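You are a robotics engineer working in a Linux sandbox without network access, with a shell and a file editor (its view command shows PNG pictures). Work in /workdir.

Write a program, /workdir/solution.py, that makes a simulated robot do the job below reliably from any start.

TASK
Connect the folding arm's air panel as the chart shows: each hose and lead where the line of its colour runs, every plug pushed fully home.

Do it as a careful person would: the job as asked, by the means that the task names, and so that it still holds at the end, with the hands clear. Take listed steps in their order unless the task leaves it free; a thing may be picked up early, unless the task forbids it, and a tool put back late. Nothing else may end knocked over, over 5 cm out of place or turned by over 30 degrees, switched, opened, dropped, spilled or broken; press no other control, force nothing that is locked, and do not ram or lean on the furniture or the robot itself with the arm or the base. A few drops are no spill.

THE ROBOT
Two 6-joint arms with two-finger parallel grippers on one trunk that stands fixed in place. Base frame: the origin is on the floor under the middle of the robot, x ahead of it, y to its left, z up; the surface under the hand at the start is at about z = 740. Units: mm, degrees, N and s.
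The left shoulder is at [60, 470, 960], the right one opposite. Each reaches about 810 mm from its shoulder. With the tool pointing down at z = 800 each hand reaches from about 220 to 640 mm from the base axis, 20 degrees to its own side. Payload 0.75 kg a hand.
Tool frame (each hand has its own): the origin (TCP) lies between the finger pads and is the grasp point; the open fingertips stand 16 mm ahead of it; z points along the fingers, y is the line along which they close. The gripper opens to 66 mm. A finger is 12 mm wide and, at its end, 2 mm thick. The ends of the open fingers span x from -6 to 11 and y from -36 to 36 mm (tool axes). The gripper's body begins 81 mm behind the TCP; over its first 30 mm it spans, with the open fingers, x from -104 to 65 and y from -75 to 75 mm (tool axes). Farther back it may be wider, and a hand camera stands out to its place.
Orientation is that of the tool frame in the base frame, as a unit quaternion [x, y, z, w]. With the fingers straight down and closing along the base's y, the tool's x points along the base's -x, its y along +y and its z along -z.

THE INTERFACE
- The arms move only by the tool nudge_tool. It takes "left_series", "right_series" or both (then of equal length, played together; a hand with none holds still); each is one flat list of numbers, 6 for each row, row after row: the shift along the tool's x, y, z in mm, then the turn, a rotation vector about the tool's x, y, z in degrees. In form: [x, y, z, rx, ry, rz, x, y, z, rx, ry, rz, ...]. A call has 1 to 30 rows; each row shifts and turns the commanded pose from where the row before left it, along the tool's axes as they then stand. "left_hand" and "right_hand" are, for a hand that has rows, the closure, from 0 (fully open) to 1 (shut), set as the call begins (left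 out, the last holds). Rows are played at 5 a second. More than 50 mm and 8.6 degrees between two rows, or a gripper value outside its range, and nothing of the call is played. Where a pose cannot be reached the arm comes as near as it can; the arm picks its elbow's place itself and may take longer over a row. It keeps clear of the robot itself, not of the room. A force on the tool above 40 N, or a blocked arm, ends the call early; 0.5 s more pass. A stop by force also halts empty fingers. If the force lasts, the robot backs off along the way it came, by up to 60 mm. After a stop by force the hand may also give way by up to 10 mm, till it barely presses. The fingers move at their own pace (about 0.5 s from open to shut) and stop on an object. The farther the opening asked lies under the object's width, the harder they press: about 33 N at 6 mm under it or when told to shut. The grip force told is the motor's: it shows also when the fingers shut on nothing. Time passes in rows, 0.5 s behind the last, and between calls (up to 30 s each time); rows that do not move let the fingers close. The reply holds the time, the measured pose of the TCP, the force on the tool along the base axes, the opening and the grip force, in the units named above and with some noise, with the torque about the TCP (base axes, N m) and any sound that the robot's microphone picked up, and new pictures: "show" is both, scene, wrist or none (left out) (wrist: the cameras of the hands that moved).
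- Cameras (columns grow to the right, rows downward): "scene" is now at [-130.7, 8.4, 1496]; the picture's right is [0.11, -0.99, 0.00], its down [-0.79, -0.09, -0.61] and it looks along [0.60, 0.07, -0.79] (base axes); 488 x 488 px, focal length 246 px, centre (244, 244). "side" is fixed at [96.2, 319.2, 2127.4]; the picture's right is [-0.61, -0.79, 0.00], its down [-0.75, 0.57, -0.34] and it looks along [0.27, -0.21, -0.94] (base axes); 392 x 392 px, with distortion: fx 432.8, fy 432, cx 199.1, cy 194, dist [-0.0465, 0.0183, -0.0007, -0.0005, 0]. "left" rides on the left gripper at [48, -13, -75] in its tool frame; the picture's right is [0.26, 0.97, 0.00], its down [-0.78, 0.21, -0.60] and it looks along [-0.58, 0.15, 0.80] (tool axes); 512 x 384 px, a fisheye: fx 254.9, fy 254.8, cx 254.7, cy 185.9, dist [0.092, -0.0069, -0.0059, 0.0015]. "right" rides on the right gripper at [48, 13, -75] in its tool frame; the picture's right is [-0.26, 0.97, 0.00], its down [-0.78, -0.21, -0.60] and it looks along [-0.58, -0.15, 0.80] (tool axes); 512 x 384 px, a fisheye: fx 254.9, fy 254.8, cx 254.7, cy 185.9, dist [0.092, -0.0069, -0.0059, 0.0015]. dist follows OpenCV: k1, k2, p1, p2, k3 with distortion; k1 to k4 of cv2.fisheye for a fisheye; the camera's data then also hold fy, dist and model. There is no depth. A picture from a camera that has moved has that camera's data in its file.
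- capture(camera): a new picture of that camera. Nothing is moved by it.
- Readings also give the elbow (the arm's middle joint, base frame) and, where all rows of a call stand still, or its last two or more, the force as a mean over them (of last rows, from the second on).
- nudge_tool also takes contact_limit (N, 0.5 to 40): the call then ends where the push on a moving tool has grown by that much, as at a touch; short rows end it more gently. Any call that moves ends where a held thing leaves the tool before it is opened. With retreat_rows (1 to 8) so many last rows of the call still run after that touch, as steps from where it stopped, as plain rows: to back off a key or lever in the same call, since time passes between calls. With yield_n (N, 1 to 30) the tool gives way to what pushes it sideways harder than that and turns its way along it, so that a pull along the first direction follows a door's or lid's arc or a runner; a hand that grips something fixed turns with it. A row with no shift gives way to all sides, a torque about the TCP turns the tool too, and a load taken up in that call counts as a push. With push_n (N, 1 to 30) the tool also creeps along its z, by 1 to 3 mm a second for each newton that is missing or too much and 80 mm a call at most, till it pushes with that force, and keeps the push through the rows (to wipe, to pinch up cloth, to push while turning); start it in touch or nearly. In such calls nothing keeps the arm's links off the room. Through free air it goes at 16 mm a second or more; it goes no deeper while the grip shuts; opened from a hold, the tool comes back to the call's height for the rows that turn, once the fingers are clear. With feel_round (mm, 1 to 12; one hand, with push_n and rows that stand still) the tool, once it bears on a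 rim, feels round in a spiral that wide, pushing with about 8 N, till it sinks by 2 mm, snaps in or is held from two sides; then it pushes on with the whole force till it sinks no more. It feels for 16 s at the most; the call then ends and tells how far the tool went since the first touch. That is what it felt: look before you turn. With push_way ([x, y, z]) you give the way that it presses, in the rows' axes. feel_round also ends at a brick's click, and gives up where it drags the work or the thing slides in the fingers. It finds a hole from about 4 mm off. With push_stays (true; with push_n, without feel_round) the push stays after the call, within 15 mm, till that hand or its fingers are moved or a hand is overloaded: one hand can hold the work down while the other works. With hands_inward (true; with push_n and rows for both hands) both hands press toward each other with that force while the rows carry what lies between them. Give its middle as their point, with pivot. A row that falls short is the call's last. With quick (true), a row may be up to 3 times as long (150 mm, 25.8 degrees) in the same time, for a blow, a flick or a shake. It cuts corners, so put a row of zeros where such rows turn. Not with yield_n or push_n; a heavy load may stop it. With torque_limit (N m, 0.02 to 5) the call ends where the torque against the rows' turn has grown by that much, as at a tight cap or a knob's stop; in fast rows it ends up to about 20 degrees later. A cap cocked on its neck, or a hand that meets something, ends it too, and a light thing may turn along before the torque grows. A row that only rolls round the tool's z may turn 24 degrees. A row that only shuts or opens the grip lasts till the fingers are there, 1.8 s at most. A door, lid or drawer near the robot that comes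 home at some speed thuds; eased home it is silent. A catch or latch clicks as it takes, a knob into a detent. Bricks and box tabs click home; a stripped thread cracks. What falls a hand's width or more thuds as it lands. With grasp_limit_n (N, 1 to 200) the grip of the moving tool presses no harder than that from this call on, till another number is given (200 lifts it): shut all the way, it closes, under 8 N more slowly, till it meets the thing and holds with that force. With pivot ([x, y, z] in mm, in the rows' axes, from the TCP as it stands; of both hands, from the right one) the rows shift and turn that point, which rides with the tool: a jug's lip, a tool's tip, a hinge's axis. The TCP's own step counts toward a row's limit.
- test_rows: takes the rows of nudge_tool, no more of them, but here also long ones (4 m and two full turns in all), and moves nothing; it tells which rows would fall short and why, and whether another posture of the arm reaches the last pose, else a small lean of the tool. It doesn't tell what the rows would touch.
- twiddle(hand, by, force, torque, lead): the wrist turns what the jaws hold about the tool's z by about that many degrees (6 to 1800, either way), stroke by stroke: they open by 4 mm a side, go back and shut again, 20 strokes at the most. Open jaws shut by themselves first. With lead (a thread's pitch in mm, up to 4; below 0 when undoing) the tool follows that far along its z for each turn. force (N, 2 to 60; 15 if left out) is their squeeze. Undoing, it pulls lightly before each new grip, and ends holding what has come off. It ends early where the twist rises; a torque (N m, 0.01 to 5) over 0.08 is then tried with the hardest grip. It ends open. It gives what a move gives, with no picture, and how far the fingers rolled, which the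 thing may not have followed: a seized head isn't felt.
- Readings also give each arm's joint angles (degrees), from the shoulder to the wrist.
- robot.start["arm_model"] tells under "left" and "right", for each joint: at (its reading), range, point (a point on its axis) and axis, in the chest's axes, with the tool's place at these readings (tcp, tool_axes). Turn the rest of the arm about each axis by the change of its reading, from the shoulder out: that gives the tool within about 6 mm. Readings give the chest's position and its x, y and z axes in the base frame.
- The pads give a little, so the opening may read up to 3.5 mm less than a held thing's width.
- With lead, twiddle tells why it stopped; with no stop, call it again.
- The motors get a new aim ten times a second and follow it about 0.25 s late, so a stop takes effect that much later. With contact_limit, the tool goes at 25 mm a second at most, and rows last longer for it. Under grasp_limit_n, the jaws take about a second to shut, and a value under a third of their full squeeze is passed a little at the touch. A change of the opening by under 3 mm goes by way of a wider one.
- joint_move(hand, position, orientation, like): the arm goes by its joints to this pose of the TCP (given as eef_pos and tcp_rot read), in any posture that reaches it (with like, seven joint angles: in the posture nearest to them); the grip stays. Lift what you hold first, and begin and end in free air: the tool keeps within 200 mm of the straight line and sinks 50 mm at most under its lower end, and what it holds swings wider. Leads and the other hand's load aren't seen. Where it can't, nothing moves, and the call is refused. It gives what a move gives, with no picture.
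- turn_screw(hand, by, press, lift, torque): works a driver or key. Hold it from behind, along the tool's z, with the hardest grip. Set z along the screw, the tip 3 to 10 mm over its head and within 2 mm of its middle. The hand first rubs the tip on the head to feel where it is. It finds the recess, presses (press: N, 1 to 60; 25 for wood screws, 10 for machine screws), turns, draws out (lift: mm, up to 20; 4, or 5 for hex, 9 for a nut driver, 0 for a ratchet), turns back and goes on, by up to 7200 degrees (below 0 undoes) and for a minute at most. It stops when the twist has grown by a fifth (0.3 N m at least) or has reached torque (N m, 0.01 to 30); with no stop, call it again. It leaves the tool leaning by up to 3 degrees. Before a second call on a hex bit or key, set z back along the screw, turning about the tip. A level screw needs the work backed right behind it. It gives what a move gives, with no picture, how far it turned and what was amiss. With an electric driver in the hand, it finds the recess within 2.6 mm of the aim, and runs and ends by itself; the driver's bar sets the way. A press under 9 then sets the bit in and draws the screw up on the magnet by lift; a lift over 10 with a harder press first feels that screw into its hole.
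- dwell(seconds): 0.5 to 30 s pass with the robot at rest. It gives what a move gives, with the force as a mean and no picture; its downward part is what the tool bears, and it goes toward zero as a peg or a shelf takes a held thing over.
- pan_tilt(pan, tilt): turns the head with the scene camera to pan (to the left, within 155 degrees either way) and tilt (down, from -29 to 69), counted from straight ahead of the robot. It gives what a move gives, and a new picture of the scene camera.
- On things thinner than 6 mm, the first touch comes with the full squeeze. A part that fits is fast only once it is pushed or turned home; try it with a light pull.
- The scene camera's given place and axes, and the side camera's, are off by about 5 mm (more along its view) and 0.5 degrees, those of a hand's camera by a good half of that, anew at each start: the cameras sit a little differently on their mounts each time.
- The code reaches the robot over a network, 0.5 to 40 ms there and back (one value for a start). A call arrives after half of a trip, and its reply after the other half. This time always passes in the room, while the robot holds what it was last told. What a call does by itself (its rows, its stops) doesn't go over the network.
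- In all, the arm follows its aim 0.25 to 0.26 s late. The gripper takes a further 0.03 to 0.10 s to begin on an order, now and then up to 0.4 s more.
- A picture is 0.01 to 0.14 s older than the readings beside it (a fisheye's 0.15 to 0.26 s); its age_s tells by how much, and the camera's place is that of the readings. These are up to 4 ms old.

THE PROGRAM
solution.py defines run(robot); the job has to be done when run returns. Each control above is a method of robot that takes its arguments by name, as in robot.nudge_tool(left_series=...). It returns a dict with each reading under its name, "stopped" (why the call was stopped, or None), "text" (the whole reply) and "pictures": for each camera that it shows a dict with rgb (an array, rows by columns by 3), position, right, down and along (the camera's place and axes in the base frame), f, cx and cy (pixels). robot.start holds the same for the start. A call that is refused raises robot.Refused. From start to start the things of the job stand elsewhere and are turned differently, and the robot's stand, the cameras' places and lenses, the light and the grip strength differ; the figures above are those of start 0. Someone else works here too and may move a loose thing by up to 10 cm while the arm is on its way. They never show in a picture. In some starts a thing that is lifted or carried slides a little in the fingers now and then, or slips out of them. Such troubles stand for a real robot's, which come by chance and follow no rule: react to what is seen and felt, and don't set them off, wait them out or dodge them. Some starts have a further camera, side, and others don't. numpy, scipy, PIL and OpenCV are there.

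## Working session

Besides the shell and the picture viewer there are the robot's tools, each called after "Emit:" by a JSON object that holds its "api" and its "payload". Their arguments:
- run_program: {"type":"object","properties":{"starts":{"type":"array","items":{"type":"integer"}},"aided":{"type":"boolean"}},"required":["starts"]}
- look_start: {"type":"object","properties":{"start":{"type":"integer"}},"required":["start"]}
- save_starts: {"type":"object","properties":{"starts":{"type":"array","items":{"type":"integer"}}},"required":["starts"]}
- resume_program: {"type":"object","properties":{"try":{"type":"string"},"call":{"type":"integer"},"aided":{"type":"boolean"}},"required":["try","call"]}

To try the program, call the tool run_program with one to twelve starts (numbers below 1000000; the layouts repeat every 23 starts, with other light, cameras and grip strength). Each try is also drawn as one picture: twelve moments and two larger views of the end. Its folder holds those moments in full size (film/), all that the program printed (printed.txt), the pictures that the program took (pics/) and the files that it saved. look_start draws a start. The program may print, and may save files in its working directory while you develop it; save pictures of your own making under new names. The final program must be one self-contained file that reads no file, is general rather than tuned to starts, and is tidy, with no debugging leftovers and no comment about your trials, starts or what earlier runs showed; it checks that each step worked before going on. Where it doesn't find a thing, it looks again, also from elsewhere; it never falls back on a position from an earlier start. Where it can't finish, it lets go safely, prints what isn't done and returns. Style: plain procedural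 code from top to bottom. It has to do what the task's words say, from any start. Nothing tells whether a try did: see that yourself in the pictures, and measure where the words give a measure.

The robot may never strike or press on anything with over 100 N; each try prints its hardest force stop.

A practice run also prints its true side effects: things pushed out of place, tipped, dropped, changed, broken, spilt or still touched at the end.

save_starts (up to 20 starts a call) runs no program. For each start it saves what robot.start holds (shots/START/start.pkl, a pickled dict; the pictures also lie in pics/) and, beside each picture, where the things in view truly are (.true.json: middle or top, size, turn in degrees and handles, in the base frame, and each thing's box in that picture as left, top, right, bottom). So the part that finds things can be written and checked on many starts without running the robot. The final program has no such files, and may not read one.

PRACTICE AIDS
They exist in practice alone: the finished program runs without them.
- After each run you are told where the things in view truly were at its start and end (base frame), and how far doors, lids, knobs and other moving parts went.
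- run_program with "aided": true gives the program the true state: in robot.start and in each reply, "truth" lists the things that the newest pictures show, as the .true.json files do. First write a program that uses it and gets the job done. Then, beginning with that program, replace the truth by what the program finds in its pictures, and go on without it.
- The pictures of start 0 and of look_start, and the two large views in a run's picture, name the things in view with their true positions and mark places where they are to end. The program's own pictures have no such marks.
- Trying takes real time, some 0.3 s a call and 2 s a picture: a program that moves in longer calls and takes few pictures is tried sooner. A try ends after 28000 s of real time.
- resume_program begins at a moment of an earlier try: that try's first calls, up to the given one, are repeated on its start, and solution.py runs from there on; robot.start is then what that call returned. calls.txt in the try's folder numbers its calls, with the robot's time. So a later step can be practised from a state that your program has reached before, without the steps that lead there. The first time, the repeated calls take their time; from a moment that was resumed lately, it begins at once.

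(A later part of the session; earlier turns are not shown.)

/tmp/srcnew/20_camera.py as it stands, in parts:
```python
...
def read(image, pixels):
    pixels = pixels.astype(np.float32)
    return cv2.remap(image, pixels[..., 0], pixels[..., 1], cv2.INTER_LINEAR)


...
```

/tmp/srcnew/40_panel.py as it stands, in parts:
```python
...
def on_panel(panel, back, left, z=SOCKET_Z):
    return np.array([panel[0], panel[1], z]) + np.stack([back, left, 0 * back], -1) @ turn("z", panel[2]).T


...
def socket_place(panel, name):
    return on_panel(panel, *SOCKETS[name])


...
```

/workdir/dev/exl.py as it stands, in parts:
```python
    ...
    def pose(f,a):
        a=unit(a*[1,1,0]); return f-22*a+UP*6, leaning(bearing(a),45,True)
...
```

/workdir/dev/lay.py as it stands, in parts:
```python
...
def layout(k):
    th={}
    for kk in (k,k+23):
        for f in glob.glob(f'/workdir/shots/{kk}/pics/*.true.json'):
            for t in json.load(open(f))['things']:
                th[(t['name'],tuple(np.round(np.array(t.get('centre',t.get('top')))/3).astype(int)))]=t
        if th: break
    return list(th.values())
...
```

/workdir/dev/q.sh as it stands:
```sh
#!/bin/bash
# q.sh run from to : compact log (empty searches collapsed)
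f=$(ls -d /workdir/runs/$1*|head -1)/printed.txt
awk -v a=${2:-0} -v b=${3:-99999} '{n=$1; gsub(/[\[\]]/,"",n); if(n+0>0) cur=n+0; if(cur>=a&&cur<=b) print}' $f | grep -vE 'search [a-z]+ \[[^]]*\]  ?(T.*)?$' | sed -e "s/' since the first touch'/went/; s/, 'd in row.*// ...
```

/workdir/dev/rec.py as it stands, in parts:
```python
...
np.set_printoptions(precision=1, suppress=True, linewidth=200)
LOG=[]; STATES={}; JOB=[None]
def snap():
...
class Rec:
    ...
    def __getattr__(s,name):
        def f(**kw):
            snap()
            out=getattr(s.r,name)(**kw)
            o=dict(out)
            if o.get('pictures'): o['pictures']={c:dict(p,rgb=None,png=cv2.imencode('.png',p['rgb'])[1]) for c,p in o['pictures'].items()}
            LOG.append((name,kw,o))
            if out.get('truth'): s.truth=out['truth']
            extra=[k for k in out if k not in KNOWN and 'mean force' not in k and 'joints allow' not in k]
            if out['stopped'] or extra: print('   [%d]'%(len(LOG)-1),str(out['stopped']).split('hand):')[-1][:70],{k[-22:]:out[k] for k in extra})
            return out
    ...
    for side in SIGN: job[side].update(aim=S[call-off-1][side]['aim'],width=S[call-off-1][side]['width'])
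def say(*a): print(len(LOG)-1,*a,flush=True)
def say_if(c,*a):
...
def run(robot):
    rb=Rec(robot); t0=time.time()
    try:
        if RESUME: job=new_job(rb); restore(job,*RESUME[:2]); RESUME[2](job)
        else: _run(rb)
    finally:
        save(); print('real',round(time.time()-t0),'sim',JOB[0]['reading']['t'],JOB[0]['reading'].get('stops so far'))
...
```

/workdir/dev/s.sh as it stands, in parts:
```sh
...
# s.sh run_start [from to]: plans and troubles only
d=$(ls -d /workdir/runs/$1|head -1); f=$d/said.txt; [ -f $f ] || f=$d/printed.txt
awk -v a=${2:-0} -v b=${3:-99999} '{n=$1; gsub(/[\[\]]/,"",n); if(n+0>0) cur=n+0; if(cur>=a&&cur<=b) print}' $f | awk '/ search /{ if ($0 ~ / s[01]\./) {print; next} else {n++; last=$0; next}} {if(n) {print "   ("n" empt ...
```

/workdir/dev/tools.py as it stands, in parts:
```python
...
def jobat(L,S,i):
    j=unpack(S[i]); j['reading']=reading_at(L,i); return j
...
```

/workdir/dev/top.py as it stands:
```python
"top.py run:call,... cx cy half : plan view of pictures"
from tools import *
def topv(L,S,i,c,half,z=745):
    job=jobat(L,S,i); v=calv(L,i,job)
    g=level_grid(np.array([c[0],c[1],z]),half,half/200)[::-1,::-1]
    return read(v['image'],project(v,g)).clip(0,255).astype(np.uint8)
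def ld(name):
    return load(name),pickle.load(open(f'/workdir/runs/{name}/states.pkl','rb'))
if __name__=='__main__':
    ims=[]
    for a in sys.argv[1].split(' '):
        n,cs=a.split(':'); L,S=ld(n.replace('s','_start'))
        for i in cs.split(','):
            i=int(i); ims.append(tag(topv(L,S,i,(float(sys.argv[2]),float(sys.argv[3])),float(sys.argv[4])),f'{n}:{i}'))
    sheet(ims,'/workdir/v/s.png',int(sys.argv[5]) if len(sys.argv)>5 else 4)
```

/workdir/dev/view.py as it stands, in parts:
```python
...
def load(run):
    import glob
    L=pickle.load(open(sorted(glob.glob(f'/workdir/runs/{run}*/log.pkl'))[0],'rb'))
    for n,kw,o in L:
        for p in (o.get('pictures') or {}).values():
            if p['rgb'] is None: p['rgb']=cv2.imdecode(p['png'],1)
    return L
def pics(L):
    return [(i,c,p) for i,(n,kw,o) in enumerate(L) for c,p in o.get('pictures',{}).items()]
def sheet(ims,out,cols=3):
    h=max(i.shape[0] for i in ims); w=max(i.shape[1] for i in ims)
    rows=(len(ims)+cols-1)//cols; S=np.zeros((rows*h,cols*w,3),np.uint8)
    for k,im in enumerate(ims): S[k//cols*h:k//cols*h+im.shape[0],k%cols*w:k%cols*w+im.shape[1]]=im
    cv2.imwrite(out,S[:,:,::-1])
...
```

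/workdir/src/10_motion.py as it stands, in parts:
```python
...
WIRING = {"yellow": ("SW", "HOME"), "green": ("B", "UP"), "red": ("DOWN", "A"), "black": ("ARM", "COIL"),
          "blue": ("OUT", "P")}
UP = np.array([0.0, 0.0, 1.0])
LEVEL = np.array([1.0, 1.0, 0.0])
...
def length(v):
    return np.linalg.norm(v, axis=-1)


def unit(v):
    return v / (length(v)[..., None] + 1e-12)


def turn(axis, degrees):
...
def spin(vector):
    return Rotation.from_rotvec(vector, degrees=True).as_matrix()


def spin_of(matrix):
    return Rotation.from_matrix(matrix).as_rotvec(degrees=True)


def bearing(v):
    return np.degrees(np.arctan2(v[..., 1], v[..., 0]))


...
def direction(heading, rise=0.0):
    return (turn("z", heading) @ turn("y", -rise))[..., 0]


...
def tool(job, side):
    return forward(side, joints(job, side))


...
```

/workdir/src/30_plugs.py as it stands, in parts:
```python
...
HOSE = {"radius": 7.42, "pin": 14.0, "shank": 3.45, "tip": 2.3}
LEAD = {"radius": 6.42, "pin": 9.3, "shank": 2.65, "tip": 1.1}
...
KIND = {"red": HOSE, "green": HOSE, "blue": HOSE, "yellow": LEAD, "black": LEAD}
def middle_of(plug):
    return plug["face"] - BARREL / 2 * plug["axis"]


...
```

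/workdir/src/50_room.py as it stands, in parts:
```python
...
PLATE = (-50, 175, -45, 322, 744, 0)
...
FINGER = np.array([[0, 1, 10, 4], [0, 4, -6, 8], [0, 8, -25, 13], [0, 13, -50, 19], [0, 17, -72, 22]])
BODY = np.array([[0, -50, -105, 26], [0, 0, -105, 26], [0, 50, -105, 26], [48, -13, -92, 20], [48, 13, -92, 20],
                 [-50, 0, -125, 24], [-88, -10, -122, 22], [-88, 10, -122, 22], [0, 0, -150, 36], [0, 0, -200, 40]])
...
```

View /workdir/runs/017_start3/film.png

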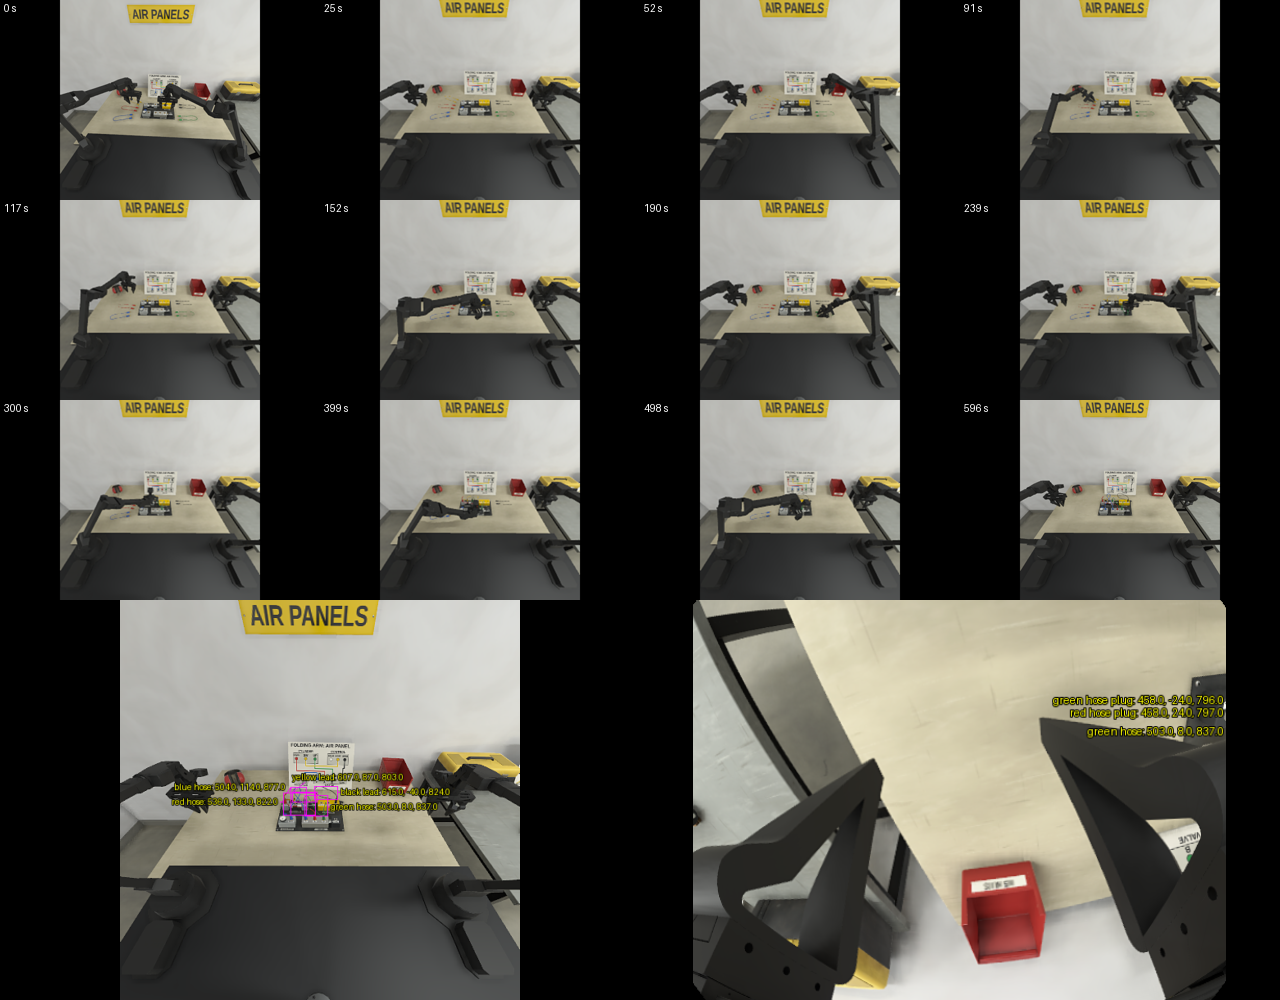

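```bash
cd /workdir/dev; python3 - <<'E'
s=open('rec.py').read()
s=s.replace("if out['stopped'] or extra: print('   [%d]'%(len(LOG)-1),","if out['stopped'] or extra: note('   [%d]'%(len(LOG)-1),")
s=s.replace("def say(*a): print(len(LOG)-1,*a,flush=True)","def note(*a): print(*a,file=SAID,flush=True)\ndef say(*a): note(len(LOG)-1,*a)")
s=s.replace("LOG=[]; STATES={}; JOB=[None]","LOG=[]; STATES={}; JOB=[None]; SAID=None")
s=s.replace("    rb=Rec(robot); t0=time.time()","    global SAID\n    SAID=open('said.txt','w'); rb=Rec(robot); t0=time.time()")
open('rec.py','w').write(s)
s=open('q.sh').read()
s=s.replace('f=$(ls -d /workdir/runs/$1*|head -1)/printed.txt','d=$(ls -d /workdir/runs/$1|head -1); f=$d/said.txt; [ -f $f ] || f=$d/printed.txt')
open('q.sh','w').write(s)
E
cat tools.py view.py | head -80; cat t32.py; cat t34.py; nproc; python3 -c "import mujoco" ; which gcc g++ cc; python3 -c "import numba"
```

```text
import sys,pickle,glob,os
sys.path.insert(0,'/workdir/dev')
from view import load,pics,sheet,tag
for _f in sorted(glob.glob('/workdir/src/*.py')): exec(compile(open(_f).read(),_f,'exec'))
exec(open('/workdir/dev/rec.py').read())
np.set_printoptions(precision=2,suppress=True,linewidth=170)
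def loadn(n,k=0): return load(sorted(os.path.basename(d) for d in glob.glob(f'/workdir/runs/{int(n):03d}*'))[k])
def getv(L,i,cam=None,table=None):
    P=L[i][2]['pictures']; v=view_of(P[cam] if cam else list(P.values())[0])
    v['table']=table_colour(v,np.array([190.,175,150])) if table is None else table
    return v
def reading_at(L,i):
    while 'left_eef_pos' not in L[i][2]: i-=1
    return L[i][2]
def toolat(L,i,side): return tool({'reading':reading_at(L,i)},side)
def draw_plug(v,col,face,axis,half=50,z=4):
    pts,_=outline(v['position'],face,axis,KIND[col]); uv=project(v,pts); c=project(v,face-8*axis).astype(int)
    o=c-half; M=np.array([[z,0,-o[0]*z],[0,z,-o[1]*z]],float)
    im=cv2.warpAffine(v['rgb'],M,(2*half*z,2*half*z),flags=cv2.INTER_CUBIC)
    sp,_,f=find_edges(v,col,face,axis,2)
    for u,s,k in zip(uv,sp,f):
        cv2.circle(im,tuple(((u-o)*z).round().astype(int).tolist()),1,(255,255,255) if k and np.linalg.norm(u-s)<0.9 else (255,0,255),-1)
    cv2.circle(im,tuple(((project(v,face+KIND[col]['pin']*axis)-o)*z).round().astype(int).tolist()),2,(0,255,255),-1)
    return im
def states(n,k=0): return pickle.load(open(sorted(glob.glob(f'/workdir/runs/{int(n):03d}*'))[k]+'/states.pkl','rb'))
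def jobat(L,S,i):
    j=unpack(S[i]); j['reading']=reading_at(L,i); return j
def calv(L,i,job):
    cam=list(L[i][2]['pictures'])[0]; v=view_of(L[i][2]['pictures'][cam])
    v=true_view(cam,v,read_joints(reading_at(L,i),cam),job[cam]['offset'],job[cam]['mount']); v['table']=table_colour(v,job[cam]['table']); return v
import sys,pickle,cv2,numpy as np
def load(run):
    import glob
    L=pickle.load(open(sorted(glob.glob(f'/workdir/runs/{run}*/log.pkl'))[0],'rb'))
    for n,kw,o in L:
        for p in (o.get('pictures') or {}).values():
            if p['rgb'] is None: p['rgb']=cv2.imdecode(p['png'],1)
    return L
def pics(L):
    return [(i,c,p) for i,(n,kw,o) in enumerate(L) for c,p in o.get('pictures',{}).items()]
def sheet(ims,out,cols=3):
    h=max(i.shape[0] for i in ims); w=max(i.shape[1] for i in ims)
    rows=(len(ims)+cols-1)//cols; S=np.zeros((rows*h,cols*w,3),np.uint8)
    for k,im in enumerate(ims): S[k//cols*h:k//cols*h+im.shape[0],k%cols*w:k%cols*w+im.shape[1]]=im
    cv2.imwrite(out,S[:,:,::-1])
def tag(im,t):
    im=np.ascontiguousarray(im).copy(); cv2.putText(im,str(t),(4,16),0,0.55,(255,0,255),2); return im
if __name__=='__main__':
    L=load(sys.argv[1]); P=pics(L)
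    sel=[int(a) for a in sys.argv[2].split(',')] if ',' in sys.argv[2] else range(*[int(a) for a in sys.argv[2].split(':')])
    sc=float(sys.argv[4]) if len(sys.argv)>4 else 1
    sheet([tag(cv2.resize(p['rgb'],None,fx=sc,fy=sc,interpolation=cv2.INTER_CUBIC if sc>1 else cv2.INTER_AREA),f'{i}{c[0]}') for i,c,p in P if i in sel],'/workdir/v/s.png',int(sys.argv[3]) if len(sys.argv)>3 else 3)
from top import *
import re
def jac(side,q):
    p0,r0=forward(side,q); p,r=forward(side,q+0.01*np.eye(6))
    return np.hstack([(p-p0)/1000/np.radians(0.01),np.array([spin_of(x@r0.T) for x in r])/0.01])
X=[];Y=[];rows=[]
for n in (0,3,5,9,16,21):
    name=f'017_start{n}'; L,S=ld(name); side=None
    for line in open(f'/workdir/runs/{name}/printed.txt'):
        m=re.match(r'(\d+)\s+plug in (\w+) (\w+)',line)
        if m: side=m[3]; sock=m[2]
        m=re.match(r'(\d+)\s+push (\d+)',line)
        if m:
            i=int(m[1]); r=L[i][2]
            if r['stopped']: continue
            # state saved before call i holds its aim
            aim=S[i-1][side]['aim']; q=read_joints(r,side); J=jac(side,q)
            w=np.r_[r[side+'_contact_force'],r[side+'_torque']]; tau=-J@w
            X.append(aim-q); Y.append(tau); rows.append((n,i,sock,int(m[2]),w,aim-q,tau,-J@np.r_[0,0,int(m[2]),0,0,0],S[i-1][side]['learnt']))
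X=np.array(X);Y=np.array(Y); pickle.dump(rows,open('/workdir/v/push.pkl','wb'))
for j in range(6):
    A=np.c_[Y[:,j],np.ones(len(Y))]; c=np.linalg.lstsq(A,X[:,j],rcond=None)[0]
    print(j,'K %.2f lead %.2f resid(deg) %.3f tau sd %.2f'%(1/c[0],c[1],np.std(A@c-X[:,j]),Y[:,j].std()))
for n,i,s,f,w,e,tau,want,le in rows:
    if (n==0 and 287<=i<=291) or (n==5 and 190<=i<=194) or (n==16 and 191<=i<=192): print(n,i,s,f,w.round(1),'e',e.round(1),'tau',tau.round(1),'want',want.round(1))
from tools import *
from pl import *
R=pickle.load(open('/workdir/v/push.pkl','rb'))
E=np.array([r[5] for r in R]); T=np.array([r[6] for r in R]); N=np.array([r[0] for r in R])
for j in range(6): print(j,np.polyfit(E[:,j],T[:,j],1))
sheet([scatter([(E[N==n,j],T[N==n,j]) for n in set(N)],f'joint {j}') for j in range(1,5)],'/workdir/v/s.png',4)
2which: no gcc in (/usr/local/sbin:/usr/local/bin:/usr/sbin:/usr/bin:/sbin:/bin)
which: no g++ in (/usr/local/sbin:/usr/local/bin:/usr/sbin:/usr/bin:/sbin:/bin)
which: no cc in (/usr/local/sbin:/usr/local/bin:/usr/sbin:/usr/bin:/sbin:/bin)
Traceback (most recent call last):
  File "<string>", line 1, in <module>
    import numba
ModuleNotFoundError: No module named 'numba'
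```

```bash
cd /workdir/dev; python3 -c "import mujoco; print(mujoco.__version__)"; cat > t35.py <<'E'
from top import *
import re
for n in (0,3,5,9,16,21):
    name=f'017_start{n}'; L,S=ld(name); done=set(); T0={}
    for t in L[0][2]['truth']: pass
    lines=open(f'/workdir/runs/{name}/printed.txt').read().split('\n')
    for k,line in enumerate(lines):
        m=re.match(r'(\d+) PLAN (\w\w\w)([-\d.]+),([-\d.]+),[-\d.]+ h([-\d]+) .* ([A-Z]+) [\d.]+ (\w+) \((.*)\) (\w+)',line)
        if m: plan=m
        m=re.match(r'(\d+)\s+plug in (\w+) (\w+) cost \S+ (\S+)',line)
        if m and m[2] in ('SW','B','DOWN','ARM','OUT') and m[2] not in done:
            done.add(m[2]); col=[c for c in WIRING if m[2] in WIRING[c]][0]; i=int(m[1])
            sp=socket_place(S[i]['panel'],m[2]); p1=np.array([float(plan[3]),float(plan[4]),747])
            def tp(j): return [t for t in L[j][2].get('truth') or [] if t['name'].startswith(col) and 'plug' in t['name']]
            before=[t for j in range(int(plan[1]),0,-1) for t in tp(j) if 25<length(np.array(t['centre'])-p1)<70][:1]
            sn=next((j for j in range(i,len(L)) if m[2] in S.get(j,{}).get('home',[])),None)
            after=[t for j in range(sn or len(L),len(L)) for t in tp(j) if length(np.array(t['centre'])-sp)>25][:1]
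            s=np.sign(np.cross(direction(float(plan[5])),np.array(before[0]['centre'])-p1)[2]) if before else 0
            d=np.array(after[0]['centre'])-sp if after else np.zeros(3)
            print(n,col[:3],'h',plan[5],'other','L' if s>0 else 'R','from b%.0f d%.0f'%(bearing(p1-sp),length((p1-sp)*LEVEL)),plan[9],'psi',m[4],'-> b%.0f d%.0f z%.0f rel %.0f'%(bearing(d),length(d*LEVEL),d[2]+sp[2],(bearing(d)-float(m[4])+180)%360-180), after and (after[0].get('turn'),after[0]['tilt']))
E
python3 t35.py | sort -k2,2 -s
```

```text
3.10.0
0 bla h 106 other R from b-86 d144 straight psi 72.0 -> b-34 d59 z752 rel -106 (None, 65)
3 bla h 89 other R from b-93 d120 straight psi 72.0 -> b-53 d55 z752 rel -125 (None, 66)
5 bla h 103 other R from b-121 d126 straight psi 72.0 -> b-103 d44 z750 rel -175 (None, 75)
9 bla h 85 other R from b-130 d166 straight psi 72.0 -> b-116 d80 z747 rel 172 (None, 90)
21 bla h 98 other L from b-86 d99 straight psi 68.0 -> b-122 d112 z747 rel 170 (None, 90)
0 blu h -112 other L from b139 d156 straight psi 28.0 -> b128 d93 z749 rel 100 (None, 81)
3 blu h -77 other R from b94 d196 straight psi 16.0 -> b114 d167 z748 rel 98 (None, 90)
5 blu h -73 other R from b92 d207 straight psi 16.0 -> b111 d172 z748 rel 95 (None, 90)
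9 blu h -114 other L from b153 d158 straight psi 16.0 -> b155 d96 z748 rel 139 (None, 90)
16 blu h -93 other R from b96 d186 straight psi 16.0 -> b115 d179 z748 rel 99 (None, 86)
21 blu h -81 other R from b98 d169 straight psi 8.0 -> b122 d151 z748 rel 114 (None, 90)
0 gre h 54 other L from b-112 d204 straight psi 12.0 -> b-133 d168 z748 rel -145 (None, 90)
3 gre h 95 other R from b-108 d179 straight psi 8.0 -> b-87 d125 z750 rel -95 (None, 79)
5 gre h 73 other L from b-111 d211 straight psi 92.0 -> b-125 d166 z748 rel 143 (None, 90)
9 gre h 107 other L from b-110 d199 straight psi 4.0 -> b-121 d196 z748 rel -125 (None, 90)
16 gre h 114 other R from b-140 d169 straight psi 4.0 -> b-137 d119 z748 rel -141 (None, 90)
21 gre h 87 other R from b-151 d204 straight psi -12.0 -> b-146 d144 z748 rel -134 (None, 90)
0 red h 111 other R from b68 d48 lean psi -68.0 -> b30 d53 z752 rel 98 (None, 90)
3 red h -98 other L from b126 d138 straight psi -72.0 -> b109 d62 z748 rel -179 (None, 90)
5 red h -89 other L from b128 d141 straight psi -68.0 -> b109 d74 z748 rel 177 (None, 90)
9 red h 158 other L from b129 d176 straight psi -68.0 -> b145 d141 z749 rel -147 (None, 81)
16 red h -91 other L from b124 d160 straight psi -72.0 -> b106 d85 z748 rel 178 (None, 90)
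21 red h -85 other L from b128 d166 straight psi -72.0 -> b117 d88 z748 rel -171 (None, 86)
0 yel h -56 other L from b85 d154 straight psi -72.0 -> b45 d184 z746 rel 117 (None, 90)
3 yel h -116 other L from b83 d163 straight psi -72.0 -> b38 d69 z749 rel 110 (None, 81)
5 yel h -108 other L from b74 d215 straight psi -72.0 -> b19 d71 z752 rel 91 (None, 63)
9 yel h -68 other L from b84 d169 straight psi -72.0 -> b8 d138 z746 rel 80 (None, 90)
16 yel h -74 other L from b69 d198 straight psi -72.0 -> b31 d260 z747 rel 103 (None, 90)
21 yel h -75 other L from b92 d149 straight psi -68.0 -> b36 d67 z746 rel 104 (None, 90)
```

```bash
cd /workdir/dev; python3 - <<'E'
from top import *
L,S=ld('017_start3')
print([(i,c) for i,c,p in pics(L)][:60])
for t in L[0][2]['truth']:
    if 'yellow' in t['name'] or 'green' in t['name']: print(t)
ims=[]
for i,c in ((45,(560,370)),(43,(480,400)),(37,(380,-250)),(35,(570,-280))):
    i=min((k for k,_,_ in pics(L)),key=lambda k:abs(k-i)); ims.append(tag(topv(L,S,i,c,150,743),f'{i}'))
sheet(ims,'/workdir/v/s.png',4)
E
```

```text
[(0, 'scene'), (0, 'right'), (0, 'left'), (0, 'side'), (3, 'scene'), (5, 'left'), (7, 'left'), (9, 'left'), (11, 'left'), (13, 'left'), (15, 'left'), (18, 'right'), (20, 'right'), (22, 'right'), (24, 'right'), (26, 'right'), (28, 'right'), (31, 'right'), (33, 'right'), (35, 'right'), (39, 'left'), (41, 'left'), (43, 'left'), (45, 'left'), (47, 'left'), (49, 'left'), (51, 'left'), (56, 'left'), (58, 'left'), (60, 'left'), (73, 'left'), (75, 'left'), (77, 'left'), (79, 'left'), (81, 'left'), (83, 'left'), (85, 'left'), (87, 'left'), (89, 'left'), (91, 'left'), (93, 'left'), (95, 'left'), (97, 'left'), (101, 'right'), (103, 'right'), (105, 'right'), (107, 'right'), (109, 'right'), (111, 'right'), (113, 'right'), (115, 'right'),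 (117, 'right'), (119, 'right'), (121, 'right'), (126, 'right'), (128, 'right'), (130, 'right'), (144, 'right'), (146, 'right'), (148, 'right')]
{'name': 'green hose', 'centre': [434.0, -299.0, 743.0], 'corners': [[404.0, -214.0, 747.0], [421.0, -370.0, 742.0], [452.0, -368.0, 742.0], [452.0, -211.0, 747.0]], 'top_z': 748.0}
{'name': 'green hose plug', 'centre': [403.0, -191.0, 747.0], 'size': [15.0, 15.0, 52.0], 'yaw': 8.0, 'tilt': 90, 'foot_top_z': [740.0, 755.0]}
{'name': 'green hose plug', 'centre': [451.0, -187.0, 747.0], 'size': [15.0, 15.0, 52.0], 'yaw': 13.0, 'tilt': 90, 'foot_top_z': [740.0, 755.0]}
{'name': 'yellow lead', 'centre': [674.0, 388.0, 743.0], 'corners': [[613.0, 323.0, 746.0], [656.0, 301.0, 746.0], [717.0, 444.0, 742.0], [685.0, 459.0, 742.0]], 'top_z': 747.0}
{'name': 'yellow lead plug', 'centre': [603.0, 304.0, 746.0], 'size': [13.0, 13.0, 48.0], 'yaw': 110.0, 'tilt': 90, 'foot_top_z': [740.0, 753.0]}
{'name': 'yellow lead plug', 'centre': [646.0, 281.0, 746.0], 'size': [13.0, 13.0, 48.0], 'yaw': 80.0, 'tilt': 90, 'foot_top_z': [740.0, 753.0]}
```

View /workdir/v/s.png

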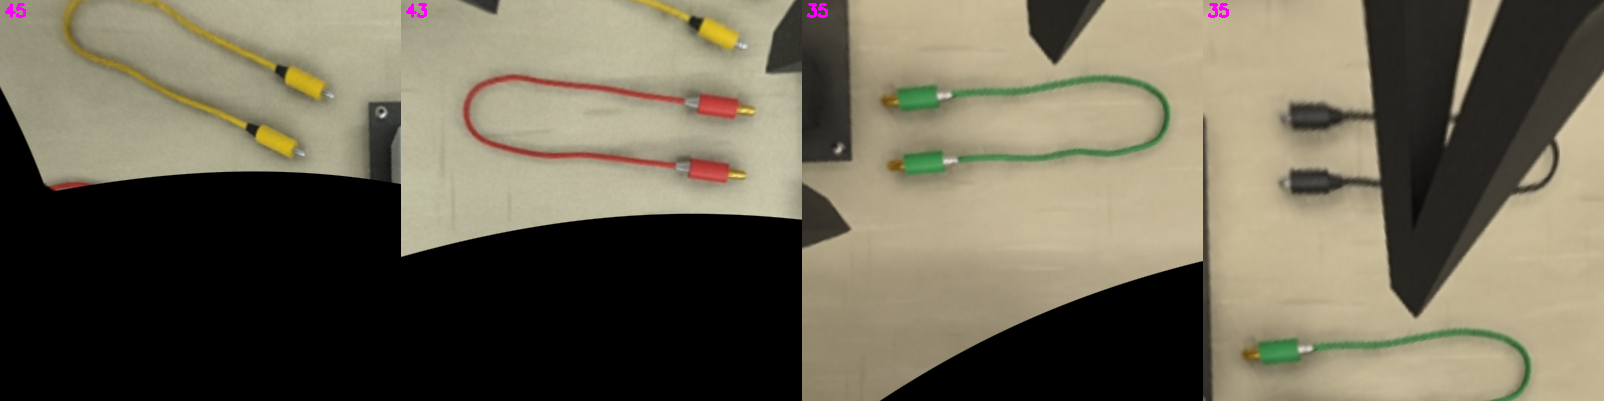

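```bash
cd /workdir/dev; cat > rod.py <<'E'
"my own cable model"
import mujoco
from top import *
import re
def u_shape(a,ha,b,hb,total=350,n=24,r=28):
    "points from tail of plug a to tail of plug b (mm)"
    d=unit(direction(ha)+direction(hb)); m=(a+b)/2; w=unit(np.cross(UP,d)); w*=np.sign((b-a)@w); leg=(total-np.pi*r)/2
    c=m-leg*d; t=np.radians(np.linspace(0,180,40))[:,None]
    P=np.vstack([a,a-15*direction(ha),c-r*w*np.cos(t)-r*d*np.sin(t),b-15*direction(hb),b]); P[2:-2,2]=743
    s=np.r_[0,np.cumsum(length(np.diff(P,axis=0)))]; return np.array([np.interp(np.linspace(0,s[-1],n+1),s,P[:,k]) for k in range(3)]).T
def f3(v): return ' '.join('%.5f'%x for x in v)
def plug_geoms(face,axis,kind,mass,mu,tagn,o):
    p=lambda k:f3((face+k*axis-o)/1000)
    return (f'<geom type="cylinder" fromto="{p(0)} {p(-28)}" size="{kind["radius"]/1000}" mass="{mass}" friction="{mu} 0.002 0.0001" rgba="1 0 0 1"/>'
            f'<geom type="capsule" fromto="{p(0)} {p(kind["pin"]-2.5)}" size="0.0028" mass="0.0001" friction="{mu}"/><geom type="capsule" fromto="{p(-28)} {p(-34)}" size="0.004" mass="0.0001" friction="{mu}"/>'
            f'<site name="face{tagn}" pos="{p(0)}"/><site name="back{tagn}" pos="{p(-28)}"/>')
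def cable_xml(p1,p2,par,tagn=''):
    kind=KIND[p1['colour']]; n=par.get('n',22); t1,t2=(p['face']-38*p['axis'] for p in (p1,p2))
    P=u_shape(t1,bearing(p1['axis']),t2,bearing(p2['axis']),par.get('total',350),n); seg=0.35/n
    k=par['EI']/seg; x=f'<body name="a{tagn}" pos="{f3(p1["face"]/1000)}"><freejoint/>'+plug_geoms(p1['face'],p1['axis'],kind,par['m'],par['mu'],'a'+tagn,p1['face']); o=p1['face']
    for i in range(n):
        t=unit(P[i+1]-P[i]); w=unit(np.cross(UP,t)); u=np.cross(t,w)
        rel=0
        if i: t0=unit(P[i]-P[i-1]); rel=np.degrees(np.arcsin(np.cross(t0,t)[2]))
        J=''.join(f'<joint type="hinge" axis="{f3(a)}" stiffness="{kk}" damping="{k*par["tau"]}" armature="2e-6" springref="{sr}" frictionloss="{par.get("fl",0)}"/>' for a,kk,sr in ((u,k,-rel*(1-par['share'])),(w,k,0),(t,k*par['GJ'],0)))
        x+=f'<body name="s{tagn}{i}" pos="{f3((P[i]-o)/1000)}">{J}<geom type="capsule" fromto="0 0 0 {f3((P[i+1]-P[i])/1000)}" size="0.0026" mass="{par["rho"]*seg}" friction="{par["mu"]}" rgba="1 .5 0 1"/>'; o=P[i]
    x+=plug_geoms(p2['face'],p2['axis'],kind,par['m'],par['mu'],'b'+tagn,o)+'</body>'*(n+1)
    return x
MIDDLE=[(40,75,130,290,775,0)]
def world_xml(panel,foot=230):
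    x='<geom type="plane" pos="0 0 0.74" size="2 2 1" friction="0.01"/>'; q=Rotation.from_matrix(turn('z',panel[2])).as_quat()[[3,0,1,2]]
    for a,b,c,d,top,_ in [PLATE,(-25,18,-22,185,784,0),(-20,20,215,300,784,0),(95,150,-28,95,784,0),(100,145,150,305,784,0)]:
        x+=f'<geom type="box" pos="{f3(on_panel(panel,(a+b)/2,(c+d)/2,(740+top)/2)/1000)}" quat="{f3(q)}" size="{f3(np.array([b-a,d-c,top-740])/2000)}" friction="0.01"/>'
    R=turn('z',panel[2])@turn('y',24); q=Rotation.from_matrix(R).as_quat()[[3,0,1,2]]
    return x+f'<geom type="box" pos="{f3((on_panel(panel,float(foot),150.,740)+R@[5,0,140])/1000)}" quat="{f3(q)}" size="0.005 0.2 0.14" friction="0.01"/>'
def hand_xml(width=15):
    finger=FINGER+[0,width/2+3,0,0]; balls=np.vstack([finger[2:],finger[2:]*[1,-1,1,1],BODY[:8]])
    return '<body name="hand" mocap="true" pos="0 0 2">'+''.join(f'<geom type="sphere" pos="{f3(b[:3]/1000)}" size="{b[3]*0.8/1000}" friction="0.3" contype="2" conaffinity="1"/>' for b in balls)+'</body>'
class Sim:
    def __init__(s,p1,p2,panel,par,foot=230):
        s.p1=p1; s.par=par; s.panel=panel
        s.m=mujoco.MjModel.from_xml_string(f'<mujoco><option timestep="0.003" integrator="implicitfast" cone="elliptic"/><default><geom solref="0.008 1"/></default><worldbody>{world_xml(panel,foot)}{cable_xml(p1,p2,par)}{hand_xml()}<body name="m" mocap="true" pos="{f3(p1["face"]/1000)}"/></worldbody><equality><weld body1="m" body2="a" solref="0.008 1" solimp="0.99 0.999 0.001" torquescale="0.1"/></equality></mujoco>')
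        s.d=mujoco.MjData(s.m); s.pose=(p1['face'].copy(),np.eye(3)); s.rel=None
    def grab(s,place,axes): s.rel=((s.pose[0]-place)@axes,axes.T@s.pose[1]); s.tool=(place,axes)
    def step(s,t): mujoco.mj_step(s.m,s.d,max(1,int(t/0.003)))
    def move(s,place,axes,t=0.2,held=True):
        p0,r0=s.tool; sw=spin_of(r0.T@axes); n=max(1,int(t/0.018)); sh=np.linspace(0,1,n+1)[1:,None]
        Ps=p0+sh*(place-p0); Rs=r0@spin(sh*sw); Q=Rotation.from_matrix(Rs).as_quat()[:,[3,0,1,2]]; Q2=Rotation.from_matrix(Rs@s.rel[1]).as_quat()[:,[3,0,1,2]]
        for p,r,q,q2 in zip(Ps,Rs,Q,Q2):
            s.d.mocap_pos[0]=p/1000; s.d.mocap_quat[0]=q
            if held: s.d.mocap_pos[1]=(p+r@s.rel[0])/1000; s.d.mocap_quat[1]=q2
            s.step(0.018)
        s.tool=(place,axes)
        if held: s.pose=(place+axes@s.rel[0],axes@s.rel[1])
    def free(s): s.d.mocap_pos[0]=[0,0,2]; s.step(1.0)
    def other(s):
        f,b=(s.d.site(k+'b').xpos*1000 for k in ('face','back')); return {'colour':s.p1['colour'],'face':f,'axis':unit(f-b)}
    def line(s): return np.array([s.d.body(f's{i}').xpos*1000 for i in range(s.par.get('n',22))]+[s.other()['face']-38*s.other()['axis']])
def episodes(names):
    out=[]
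    for name in names:
        L,S=ld(name); done=set(); f=f'/workdir/runs/{name}/said.txt'
        for line in open(f if os.path.exists(f) else f'/workdir/runs/{name}/printed.txt'):
            m=re.match(r'(\d+) PLAN (\w\w\w)([-\d.]+),([-\d.]+),[-\d.]+ h([-\d]+) .* ([A-Z]+) [\d.]+ (\w+) \((.*)\) (\w+)',line)
            if m: plan=m
            m=re.match(r'(\d+)\s+down',line)
            if m: down=int(m[1])
            m=re.match(r'(\d+)\s+plug in (\w+) (\w+) cost \S+ (\S+)',line)
            if m and m[2] in ('SW','B','DOWN','ARM','OUT') and m[2] not in done:
                done.add(m[2]); col=[c for c in WIRING if m[2] in WIRING[c]][0]; i=int(m[1]); side=m[3]
                if plan[9]!='straight': continue
                sp=socket_place(S[i]['panel'],m[2]); ax=direction(float(plan[5])); rad=KIND[col]['radius']; c1=np.array([float(plan[3]),float(plan[4]),740+rad])
                def tp(j,w='plug'): return [t for t in L[j][2].get('truth') or [] if t['name'].startswith(col) and ('plug' in t['name'])==(w=='plug')]
                before=[t for j in range(int(plan[1]),0,-1) for t in tp(j) if 25<length(np.array(t['centre'])-c1)<70][:1]
                sn=next((j for j in range(i,len(L)) if m[2] in S.get(j,{}).get('home',[])),None)
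                after=[(t,tp(j,'c')) for j in range(sn or len(L),len(L)) for t in tp(j) if length(np.array(t['centre'])-sp)>25][:1]
                if not before or not after or abs(abs(float(plan[5]))-90)>45: continue
                h2=before[0]['yaw']+90; h2+=180*(direction(h2)@ax<0); a2=direction(h2)
                path=[]; end=next(j for j in range(i,len(L)) if 'snap' in str(L[j][2].get('heard')))
                for j in range(down+1,end+1):
                    rows=L[j][1].get(side+'_series')
                    if rows is None: continue
                    job=jobat(L,S,j-1); p,r=tool(job,side); pe,re_=tool(jobat(L,S,j),side); seg=[]
                    for row in np.reshape(rows,(-1,6)): p=p+r@row[:3]; r=r@spin(row[3:]); seg.append((p,r))
                    e,w=pe-p,spin_of(re_@r.T); path+=[(p+e*(k+1)/len(seg),spin(w*(k+1)/len(seg))@r) for k,(p,r) in enumerate(seg)]
                out.append(dict(name=name[4:]+col[:3],side=side,socket=m[2],panel=S[i]['panel'],chart=S[i]['chart'],p1=dict(colour=col,face=c1+12*ax,axis=ax),p2=dict(colour=col,face=np.array(before[0]['centre'])*LEVEL+(740+rad)*UP+12*a2,axis=a2),
                    grip=tool(jobat(L,S,down),side),path=path,end=np.array(after[0][0]['centre']),tilt=after[0][0]['tilt'],yaw=after[0][0]['yaw'],top=after[0][1][0]['top_z'] if after[0][1] else np.nan,cab=after[0][1][0]['centre'] if after[0][1] else None))
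    return out
def replay(e,par):
    s=Sim(e['p1'],e['p2'],e['panel'],par,min(c[0] for c in e['chart'])); s.grab(*e['grip']); last=e['grip']
    for p,r in e['path']:
        if length(p-last[0])>3 or length(spin_of(r.T@last[1]))>2: s.move(p,r,0.2); last=p,r
    s.free(); return s
BASE=dict(EI=3e-4,GJ=1,m=0.012,rho=0.025,mu=0.6,share=1,tau=0.05)
if __name__=='__main__':
    E=episodes([f'017_start{n}' for n in (0,3,5,9,16,21)]); pickle.dump(E,open('/workdir/v/epi.pkl','wb'))
    for e in sorted(E,key=lambda e:e['name'][-3:]):
        t=time.time(); s=replay(e,BASE); print(e['name'],e['end'],e['top'],'sim',middle_of(s.other()).round(),s.line()[:,2].max().round(),'%.1fs'%(time.time()-t))
E
python3 rod.py
```

```text
start0bla [625. -83. 752.] 873.0 sim [ 630. -116.  746.] 847.0 0.5s
start3bla [ 620. -134.  752.] 859.0 sim [ 616. -171.  746.] 810.0 0.7s
start5bla [ 575. -143.  750.] 849.0 sim [ 574. -176.  750.] 861.0 0.5s
start9bla [ 544. -172.  747.] 845.0 sim [ 541. -192.  746.] 816.0 0.7s
start21bla [ 533. -284.  747.] 847.0 sim [ 537. -298.  746.] 838.0 0.8s
start0blu [394. 268. 749.] 851.0 sim [392. 289. 747.] 789.0 0.5s
start3blu [392. 307. 748.] 847.0 sim [386. 316. 747.] 796.0 0.4s
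start5blu [402. 308. 748.] 848.0 sim [398. 320. 747.] 796.0 0.4s
start9blu [375. 189. 748.] 846.0 sim [371. 210. 747.] 789.0 0.4s
start16blu [385. 310. 748.] 853.0 sim [380. 315. 747.] 797.0 0.4s
start21blu [384. 183. 748.] 847.0 sim [378. 189. 747.] 800.0 0.4s
start0gre [ 338. -101.  748.] 846.0 sim [ 326. -119.  747.] 808.0 0.5s
start3gre [ 470. -145.  750.] 851.0 sim [ 488. -181.  749.] 798.0 0.5s
start5gre [ 369. -163.  748.] 849.0 sim [ 439. -139.  750.] 863.0 0.7s
start9gre [ 356. -193.  748.] 846.0 sim [ 342. -209.  747.] 798.0 0.4s
start16gre [ 372. -108.  748.] 845.0 sim [ 385. -119.  747.] 789.0 0.4s
start21gre [ 349. -199.  748.] 846.0 sim [ 361. -216.  747.] 794.0 0.6s
start3red [561. 265. 748.] 846.0 sim [582. 270. 749.] 794.0 0.6s
start5red [563. 266. 748.] 847.0 sim [558. 294. 748.] 787.0 0.5s
start16red [559. 277. 748.] 845.0 sim [611. 250. 749.] 798.0 0.5s
start21red [547. 186. 748.] 850.0 sim [643. 113. 766.] 800.0 0.5s
start0yel [705. 318. 746.] 843.0 sim [652. 364. 749.] 828.0 0.6s
start3yel [637. 192. 749.] 852.0 sim [623. 261. 746.] 832.0 0.6s
start5yel [654. 162. 752.] 877.0 sim [690. 330. 746.] 870.0 0.6s
start9yel [720. 158. 746.] 845.0 sim [678. 286. 749.] 813.0 0.5s
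start16yel [806. 271. 747.] 851.0 sim [672. 253. 746.] 814.0 0.6s
start21yel [642.  90. 746.] 848.0 sim [624. 199. 750.] 856.0 0.6s
```

```bash
cd /workdir/dev; python3 - <<'E'
s=open('rod.py').read()
s=s.replace("""plug_geoms(p1['face'],p1['axis'],kind,par['m'],par['mu'],'a'+tagn,p1['face']);""","""plug_geoms(p1['face'],p1['axis'],kind,0.2,par['mu'],'a'+tagn,p1['face']).replace('<geom ','<geom contype="0" conaffinity="0" ');""").replace('torquescale="0.1"','torquescale="1"')
s=s.replace("for e in sorted(E,key=lambda e:e['name'][-3:]):\n        t=time","for e in []:\n        t=time")
open('rod.py','w').write(s)
E
cat > fitrod.py <<'E'
from rod import *
from multiprocessing import Pool
E=pickle.load(open('/workdir/v/epi.pkl','rb'))
def one(a):
    e,par=a; s=replay(e,par); o=s.other(); return np.r_[o['face']-12*o['axis'],s.line()[:,2].max()+3]
def score(Es,par,pool):
    R=np.array(pool.map(one,[(e,par) for e in Es])); d=length((R[:,:3]-[e['end'] for e in Es])); t=np.abs(R[:,3]-[e['top'] for e in Es])
    return np.mean(np.log1p(np.nan_to_num(d,nan=500)/12))+np.mean(np.log1p(np.nan_to_num(t,nan=100)/6))/2,R
if __name__=='__main__':
    rng=np.random.default_rng(0); pool=Pool(2); out={}
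    for kind in ('hose','lead'):
        Es=[e for e in E if (KIND[e['p1']['colour']] is HOSE)==(kind=='hose')]; best=dict(BASE); b,R=score(Es,best,pool); t0=time.time()
        while time.time()-t0<260:
            par=dict(best); sd=rng.choice([0.15,0.3,0.6])
            for k in ('EI','GJ','rho','mu'): par[k]*=np.exp(sd*rng.normal())
            par['share']=float(np.clip(par['share']+sd*0.4*rng.normal(),0,1))
            c,Q=score(Es,par,pool)
            if c<b: b,best,R=c,par,Q
        print(kind,b,{k:float('%.3g'%v) for k,v in best.items()}); out[kind]=best
        for e,r in sorted(zip(Es,R),key=lambda x:x[0]['name'][-3:]): print(e['name'],e['end'],e['top'],(r[:3]-e['end']).round(),r[3].round())
    pickle.dump(out,open('/workdir/v/rodpar.pkl','wb'))
E
python3 fitrod.py 2>&1 | grep -v WARN | tail -40
```

```text
hose 1.0526704983336475 {'EI': 0.000238, 'GJ': 1.29, 'm': 0.012, 'rho': 0.033, 'mu': 0.382, 'share': 1.0, 'tau': 0.05}
start0blu [394. 268. 749.] 851.0 [-11.   5.  -1.] 865.0
start3blu [392. 307. 748.] 847.0 [-17.  13.  -1.] 851.0
start5blu [402. 308. 748.] 848.0 [-22.  21.  -1.] 853.0
start9blu [375. 189. 748.] 846.0 [-4.  0. -1.] 850.0
start16blu [385. 310. 748.] 853.0 [-11.  14.  -1.] 851.0
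start21blu [384. 183. 748.] 847.0 [-17.  17.  -1.] 855.0
start0gre [ 338. -101.  748.] 846.0 [-23. -25.  -1.] 856.0
start3gre [ 470. -145.  750.] 851.0 [4. 7. 1.] 851.0
start5gre [ 369. -163.  748.] 849.0 [10. -9. -1.] 850.0
start9gre [ 356. -193.  748.] 846.0 [-24. -26.  -1.] 853.0
start16gre [ 372. -108.  748.] 845.0 [ 7.  4. -1.] 847.0
start21gre [ 349. -199.  748.] 846.0 [-5.  4. -1.] 849.0
start3red [561. 265. 748.] 846.0 [ 3. -5.  1.] 850.0
start5red [563. 266. 748.] 847.0 [  1. -10.   3.] 848.0
start16red [559. 277. 748.] 845.0 [  6. -18.  -0.] 850.0
start21red [547. 186. 748.] 850.0 [ 3. -9.  3.] 850.0
lead 1.6179403217814852 {'EI': 0.000315, 'GJ': 0.636, 'm': 0.012, 'rho': 0.0286, 'mu': 0.213, 'share': 0.986, 'tau': 0.05}
start0bla [625. -83. 752.] 873.0 [-8. -5. -2.] 857.0
start3bla [ 620. -134.  752.] 859.0 [-0.  6. -2.] 863.0
start5bla [ 575. -143.  750.] 849.0 [-12.   2.  -2.] 864.0
start9bla [ 544. -172.  747.] 845.0 [67. 18.  0.] 859.0
start21bla [ 533. -284.  747.] 847.0 [-0. -6.  1.] 862.0
start0yel [705. 318. 746.] 843.0 [   4. -150.    4.] 855.0
start3yel [637. 192. 749.] 852.0 [17.  7. -2.] 848.0
start5yel [654. 162. 752.] 877.0 [-4. -7. -4.] 846.0
start9yel [720. 158. 746.] 845.0 [1. 0. 3.] 854.0
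start16yel [806. 271. 747.] 851.0 [-163. -112.    1.] 846.0
start21yel [642.  90. 746.] 848.0 [ 12. -23.   2.] 847.0
```

```bash
cd /workdir/dev; cat > fitrod2.py <<'E'
from fitrod import *
rng=np.random.default_rng(1); pool=Pool(2); Es=[e for e in E if KIND[e['p1']['colour']] is LEAD]; res=[]; t0=time.time()
while time.time()-t0<420:
    if len(res)<90: par=dict(BASE,EI=np.exp(rng.uniform(np.log(8e-5),np.log(6e-4))),GJ=rng.uniform(0.5,1.5),rho=rng.uniform(0.015,0.06),mu=rng.uniform(0.2,0.9),share=1,total=rng.uniform(335,355))
    else:
        par=dict(sorted(res,key=lambda r:r[0])[rng.integers(6)][1])
        for k in ('EI','GJ','rho','mu'): par[k]*=np.exp(0.15*rng.normal())
    res.append((score(Es,par,pool)[0],par))
res.sort(key=lambda r:r[0]); pickle.dump(res,open('/workdir/v/leadpar.pkl','wb'))
for c,p in res[:8]: print('%.2f'%c,{k:float('%.3g'%v) for k,v in p.items()})
for e,r in sorted(zip(Es,score(Es,res[0][1],pool)[1]),key=lambda x:x[0]['name'][-3:]): print(e['name'],e['end'],e['top'],(r[:3]-e['end']).round(),r[3].round())
E
(python3 fitrod2.py > /workdir/v/fit2.txt 2>&1 &) ; sleep 2; cat lay.py; cat t31.py; ls /workdir/shots | head -40
```

```text
from tools import *
import json
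def layout(k):
    th={}
    for kk in (k,k+23):
        for f in glob.glob(f'/workdir/shots/{kk}/pics/*.true.json'):
            for t in json.load(open(f))['things']:
                th[(t['name'],tuple(np.round(np.array(t.get('centre',t.get('top')))/3).astype(int)))]=t
        if th: break
    return list(th.values())
if __name__=='__main__':
  for k in range(23):
    T=layout(k); s=''
    for c in KIND:
        P=[t for t in T if t['name'].startswith(c) and 'plug' in t['name']]
        s+=' '+c[:2]+':'+'/'.join('%d,%d'%tuple(t['centre'][:2]) for t in P)
    print(k,s)
from tools import *
import time
for k,cases in ((0,((47,'yellow','SW'),)),(2,((47,'yellow','SW'),(128,'yellow','HOME'),(196,'green','B'),(221,'green','UP'),(243,'green','UP'),(396,'red','DOWN'),(423,'red','A'),(469,'black','ARM'),(567,'blue','OUT'),(593,'blue','P')))):
  L=loadn(12,k); S=states(12,k)
  for i,col,sock in cases:
    job=jobat(L,S,i); job['failures']=[]; v=calv(L,i,job)
    for p in find_plugs(v,col,loose_places(job,col)):
        t=time.time(); m=plan_for(job,p,sock)
        print(i,shown([p]),sock,'%.1f'%m['cost'],m['side'],m['style'],m['way'],m['via'] and shown([m['via']]),'%.1fs'%(time.time()-t))
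0
1
10
11
12
13
14
15
16
17
18
19
2
20
21
22
23
24
25
26
27
28
29
3
30
31
32
33
34
35
36
37
38
39
4
5
6
7
8
9
```

```bash
cd /workdir/dev; python3 - <<'E'
from lay import *
for t in layout(3):
    if 'plug' not in t['name'] and 'hose' not in t['name'] and 'lead' not in t['name']: print(t)
print(json.load(open(glob.glob('/workdir/shots/3/pics/*scene.true.json')[0])).keys())
from top import *
for n in (0,3,5,9,16,21):
    L,S=ld(f'017_start{n}'); print(n,S[50]['panel'],S[50]['chart'])
E
```

```text
dict_keys(['time_s', 'things'])
0 [453.35 -42.79   0.49] [(np.float64(268.0), 500, np.float64(35.0), np.float64(255.0), 1010, 0.45), (np.float64(278.0), 500, np.float64(255.0), np.float64(475.0), 1010, 0.45)]
3 [464.32 -83.7    1.07] [(np.float64(290.0), 500, np.float64(-140.0), np.float64(80.0), 1010, 0.45), (np.float64(294.0), 500, np.float64(80.0), np.float64(300.0), 1010, 0.45)]
5 [462.8  -90.74  -0.43] [(np.float64(214.0), 500, np.float64(-140.0), np.float64(80.0), 1010, 0.45), (np.float64(242.0), 500, np.float64(80.0), np.float64(300.0), 1010, 0.45)]
9 [456.95 -90.22  -1.04] [(np.float64(272.0), 500, np.float64(45.0), np.float64(265.0), 1010, 0.45), (np.float64(282.0), 500, np.float64(265.0), np.float64(485.0), 1010, 0.45)]
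16 [458.42 -91.22  -0.39] [(np.float64(264.0), 500, np.float64(-130.0), np.float64(90.0), 1010, 0.45), (np.float64(286.0), 500, np.float64(90.0), np.float64(310.0), 1010, 0.45)]
21 [ 469.72 -182.73    1.09] [(np.float64(214.0), 500, np.float64(10.0), np.float64(230.0), 1010, 0.45), (np.float64(206.0), 500, np.float64(230.0), np.float64(450.0), 1010, 0.45)]
```

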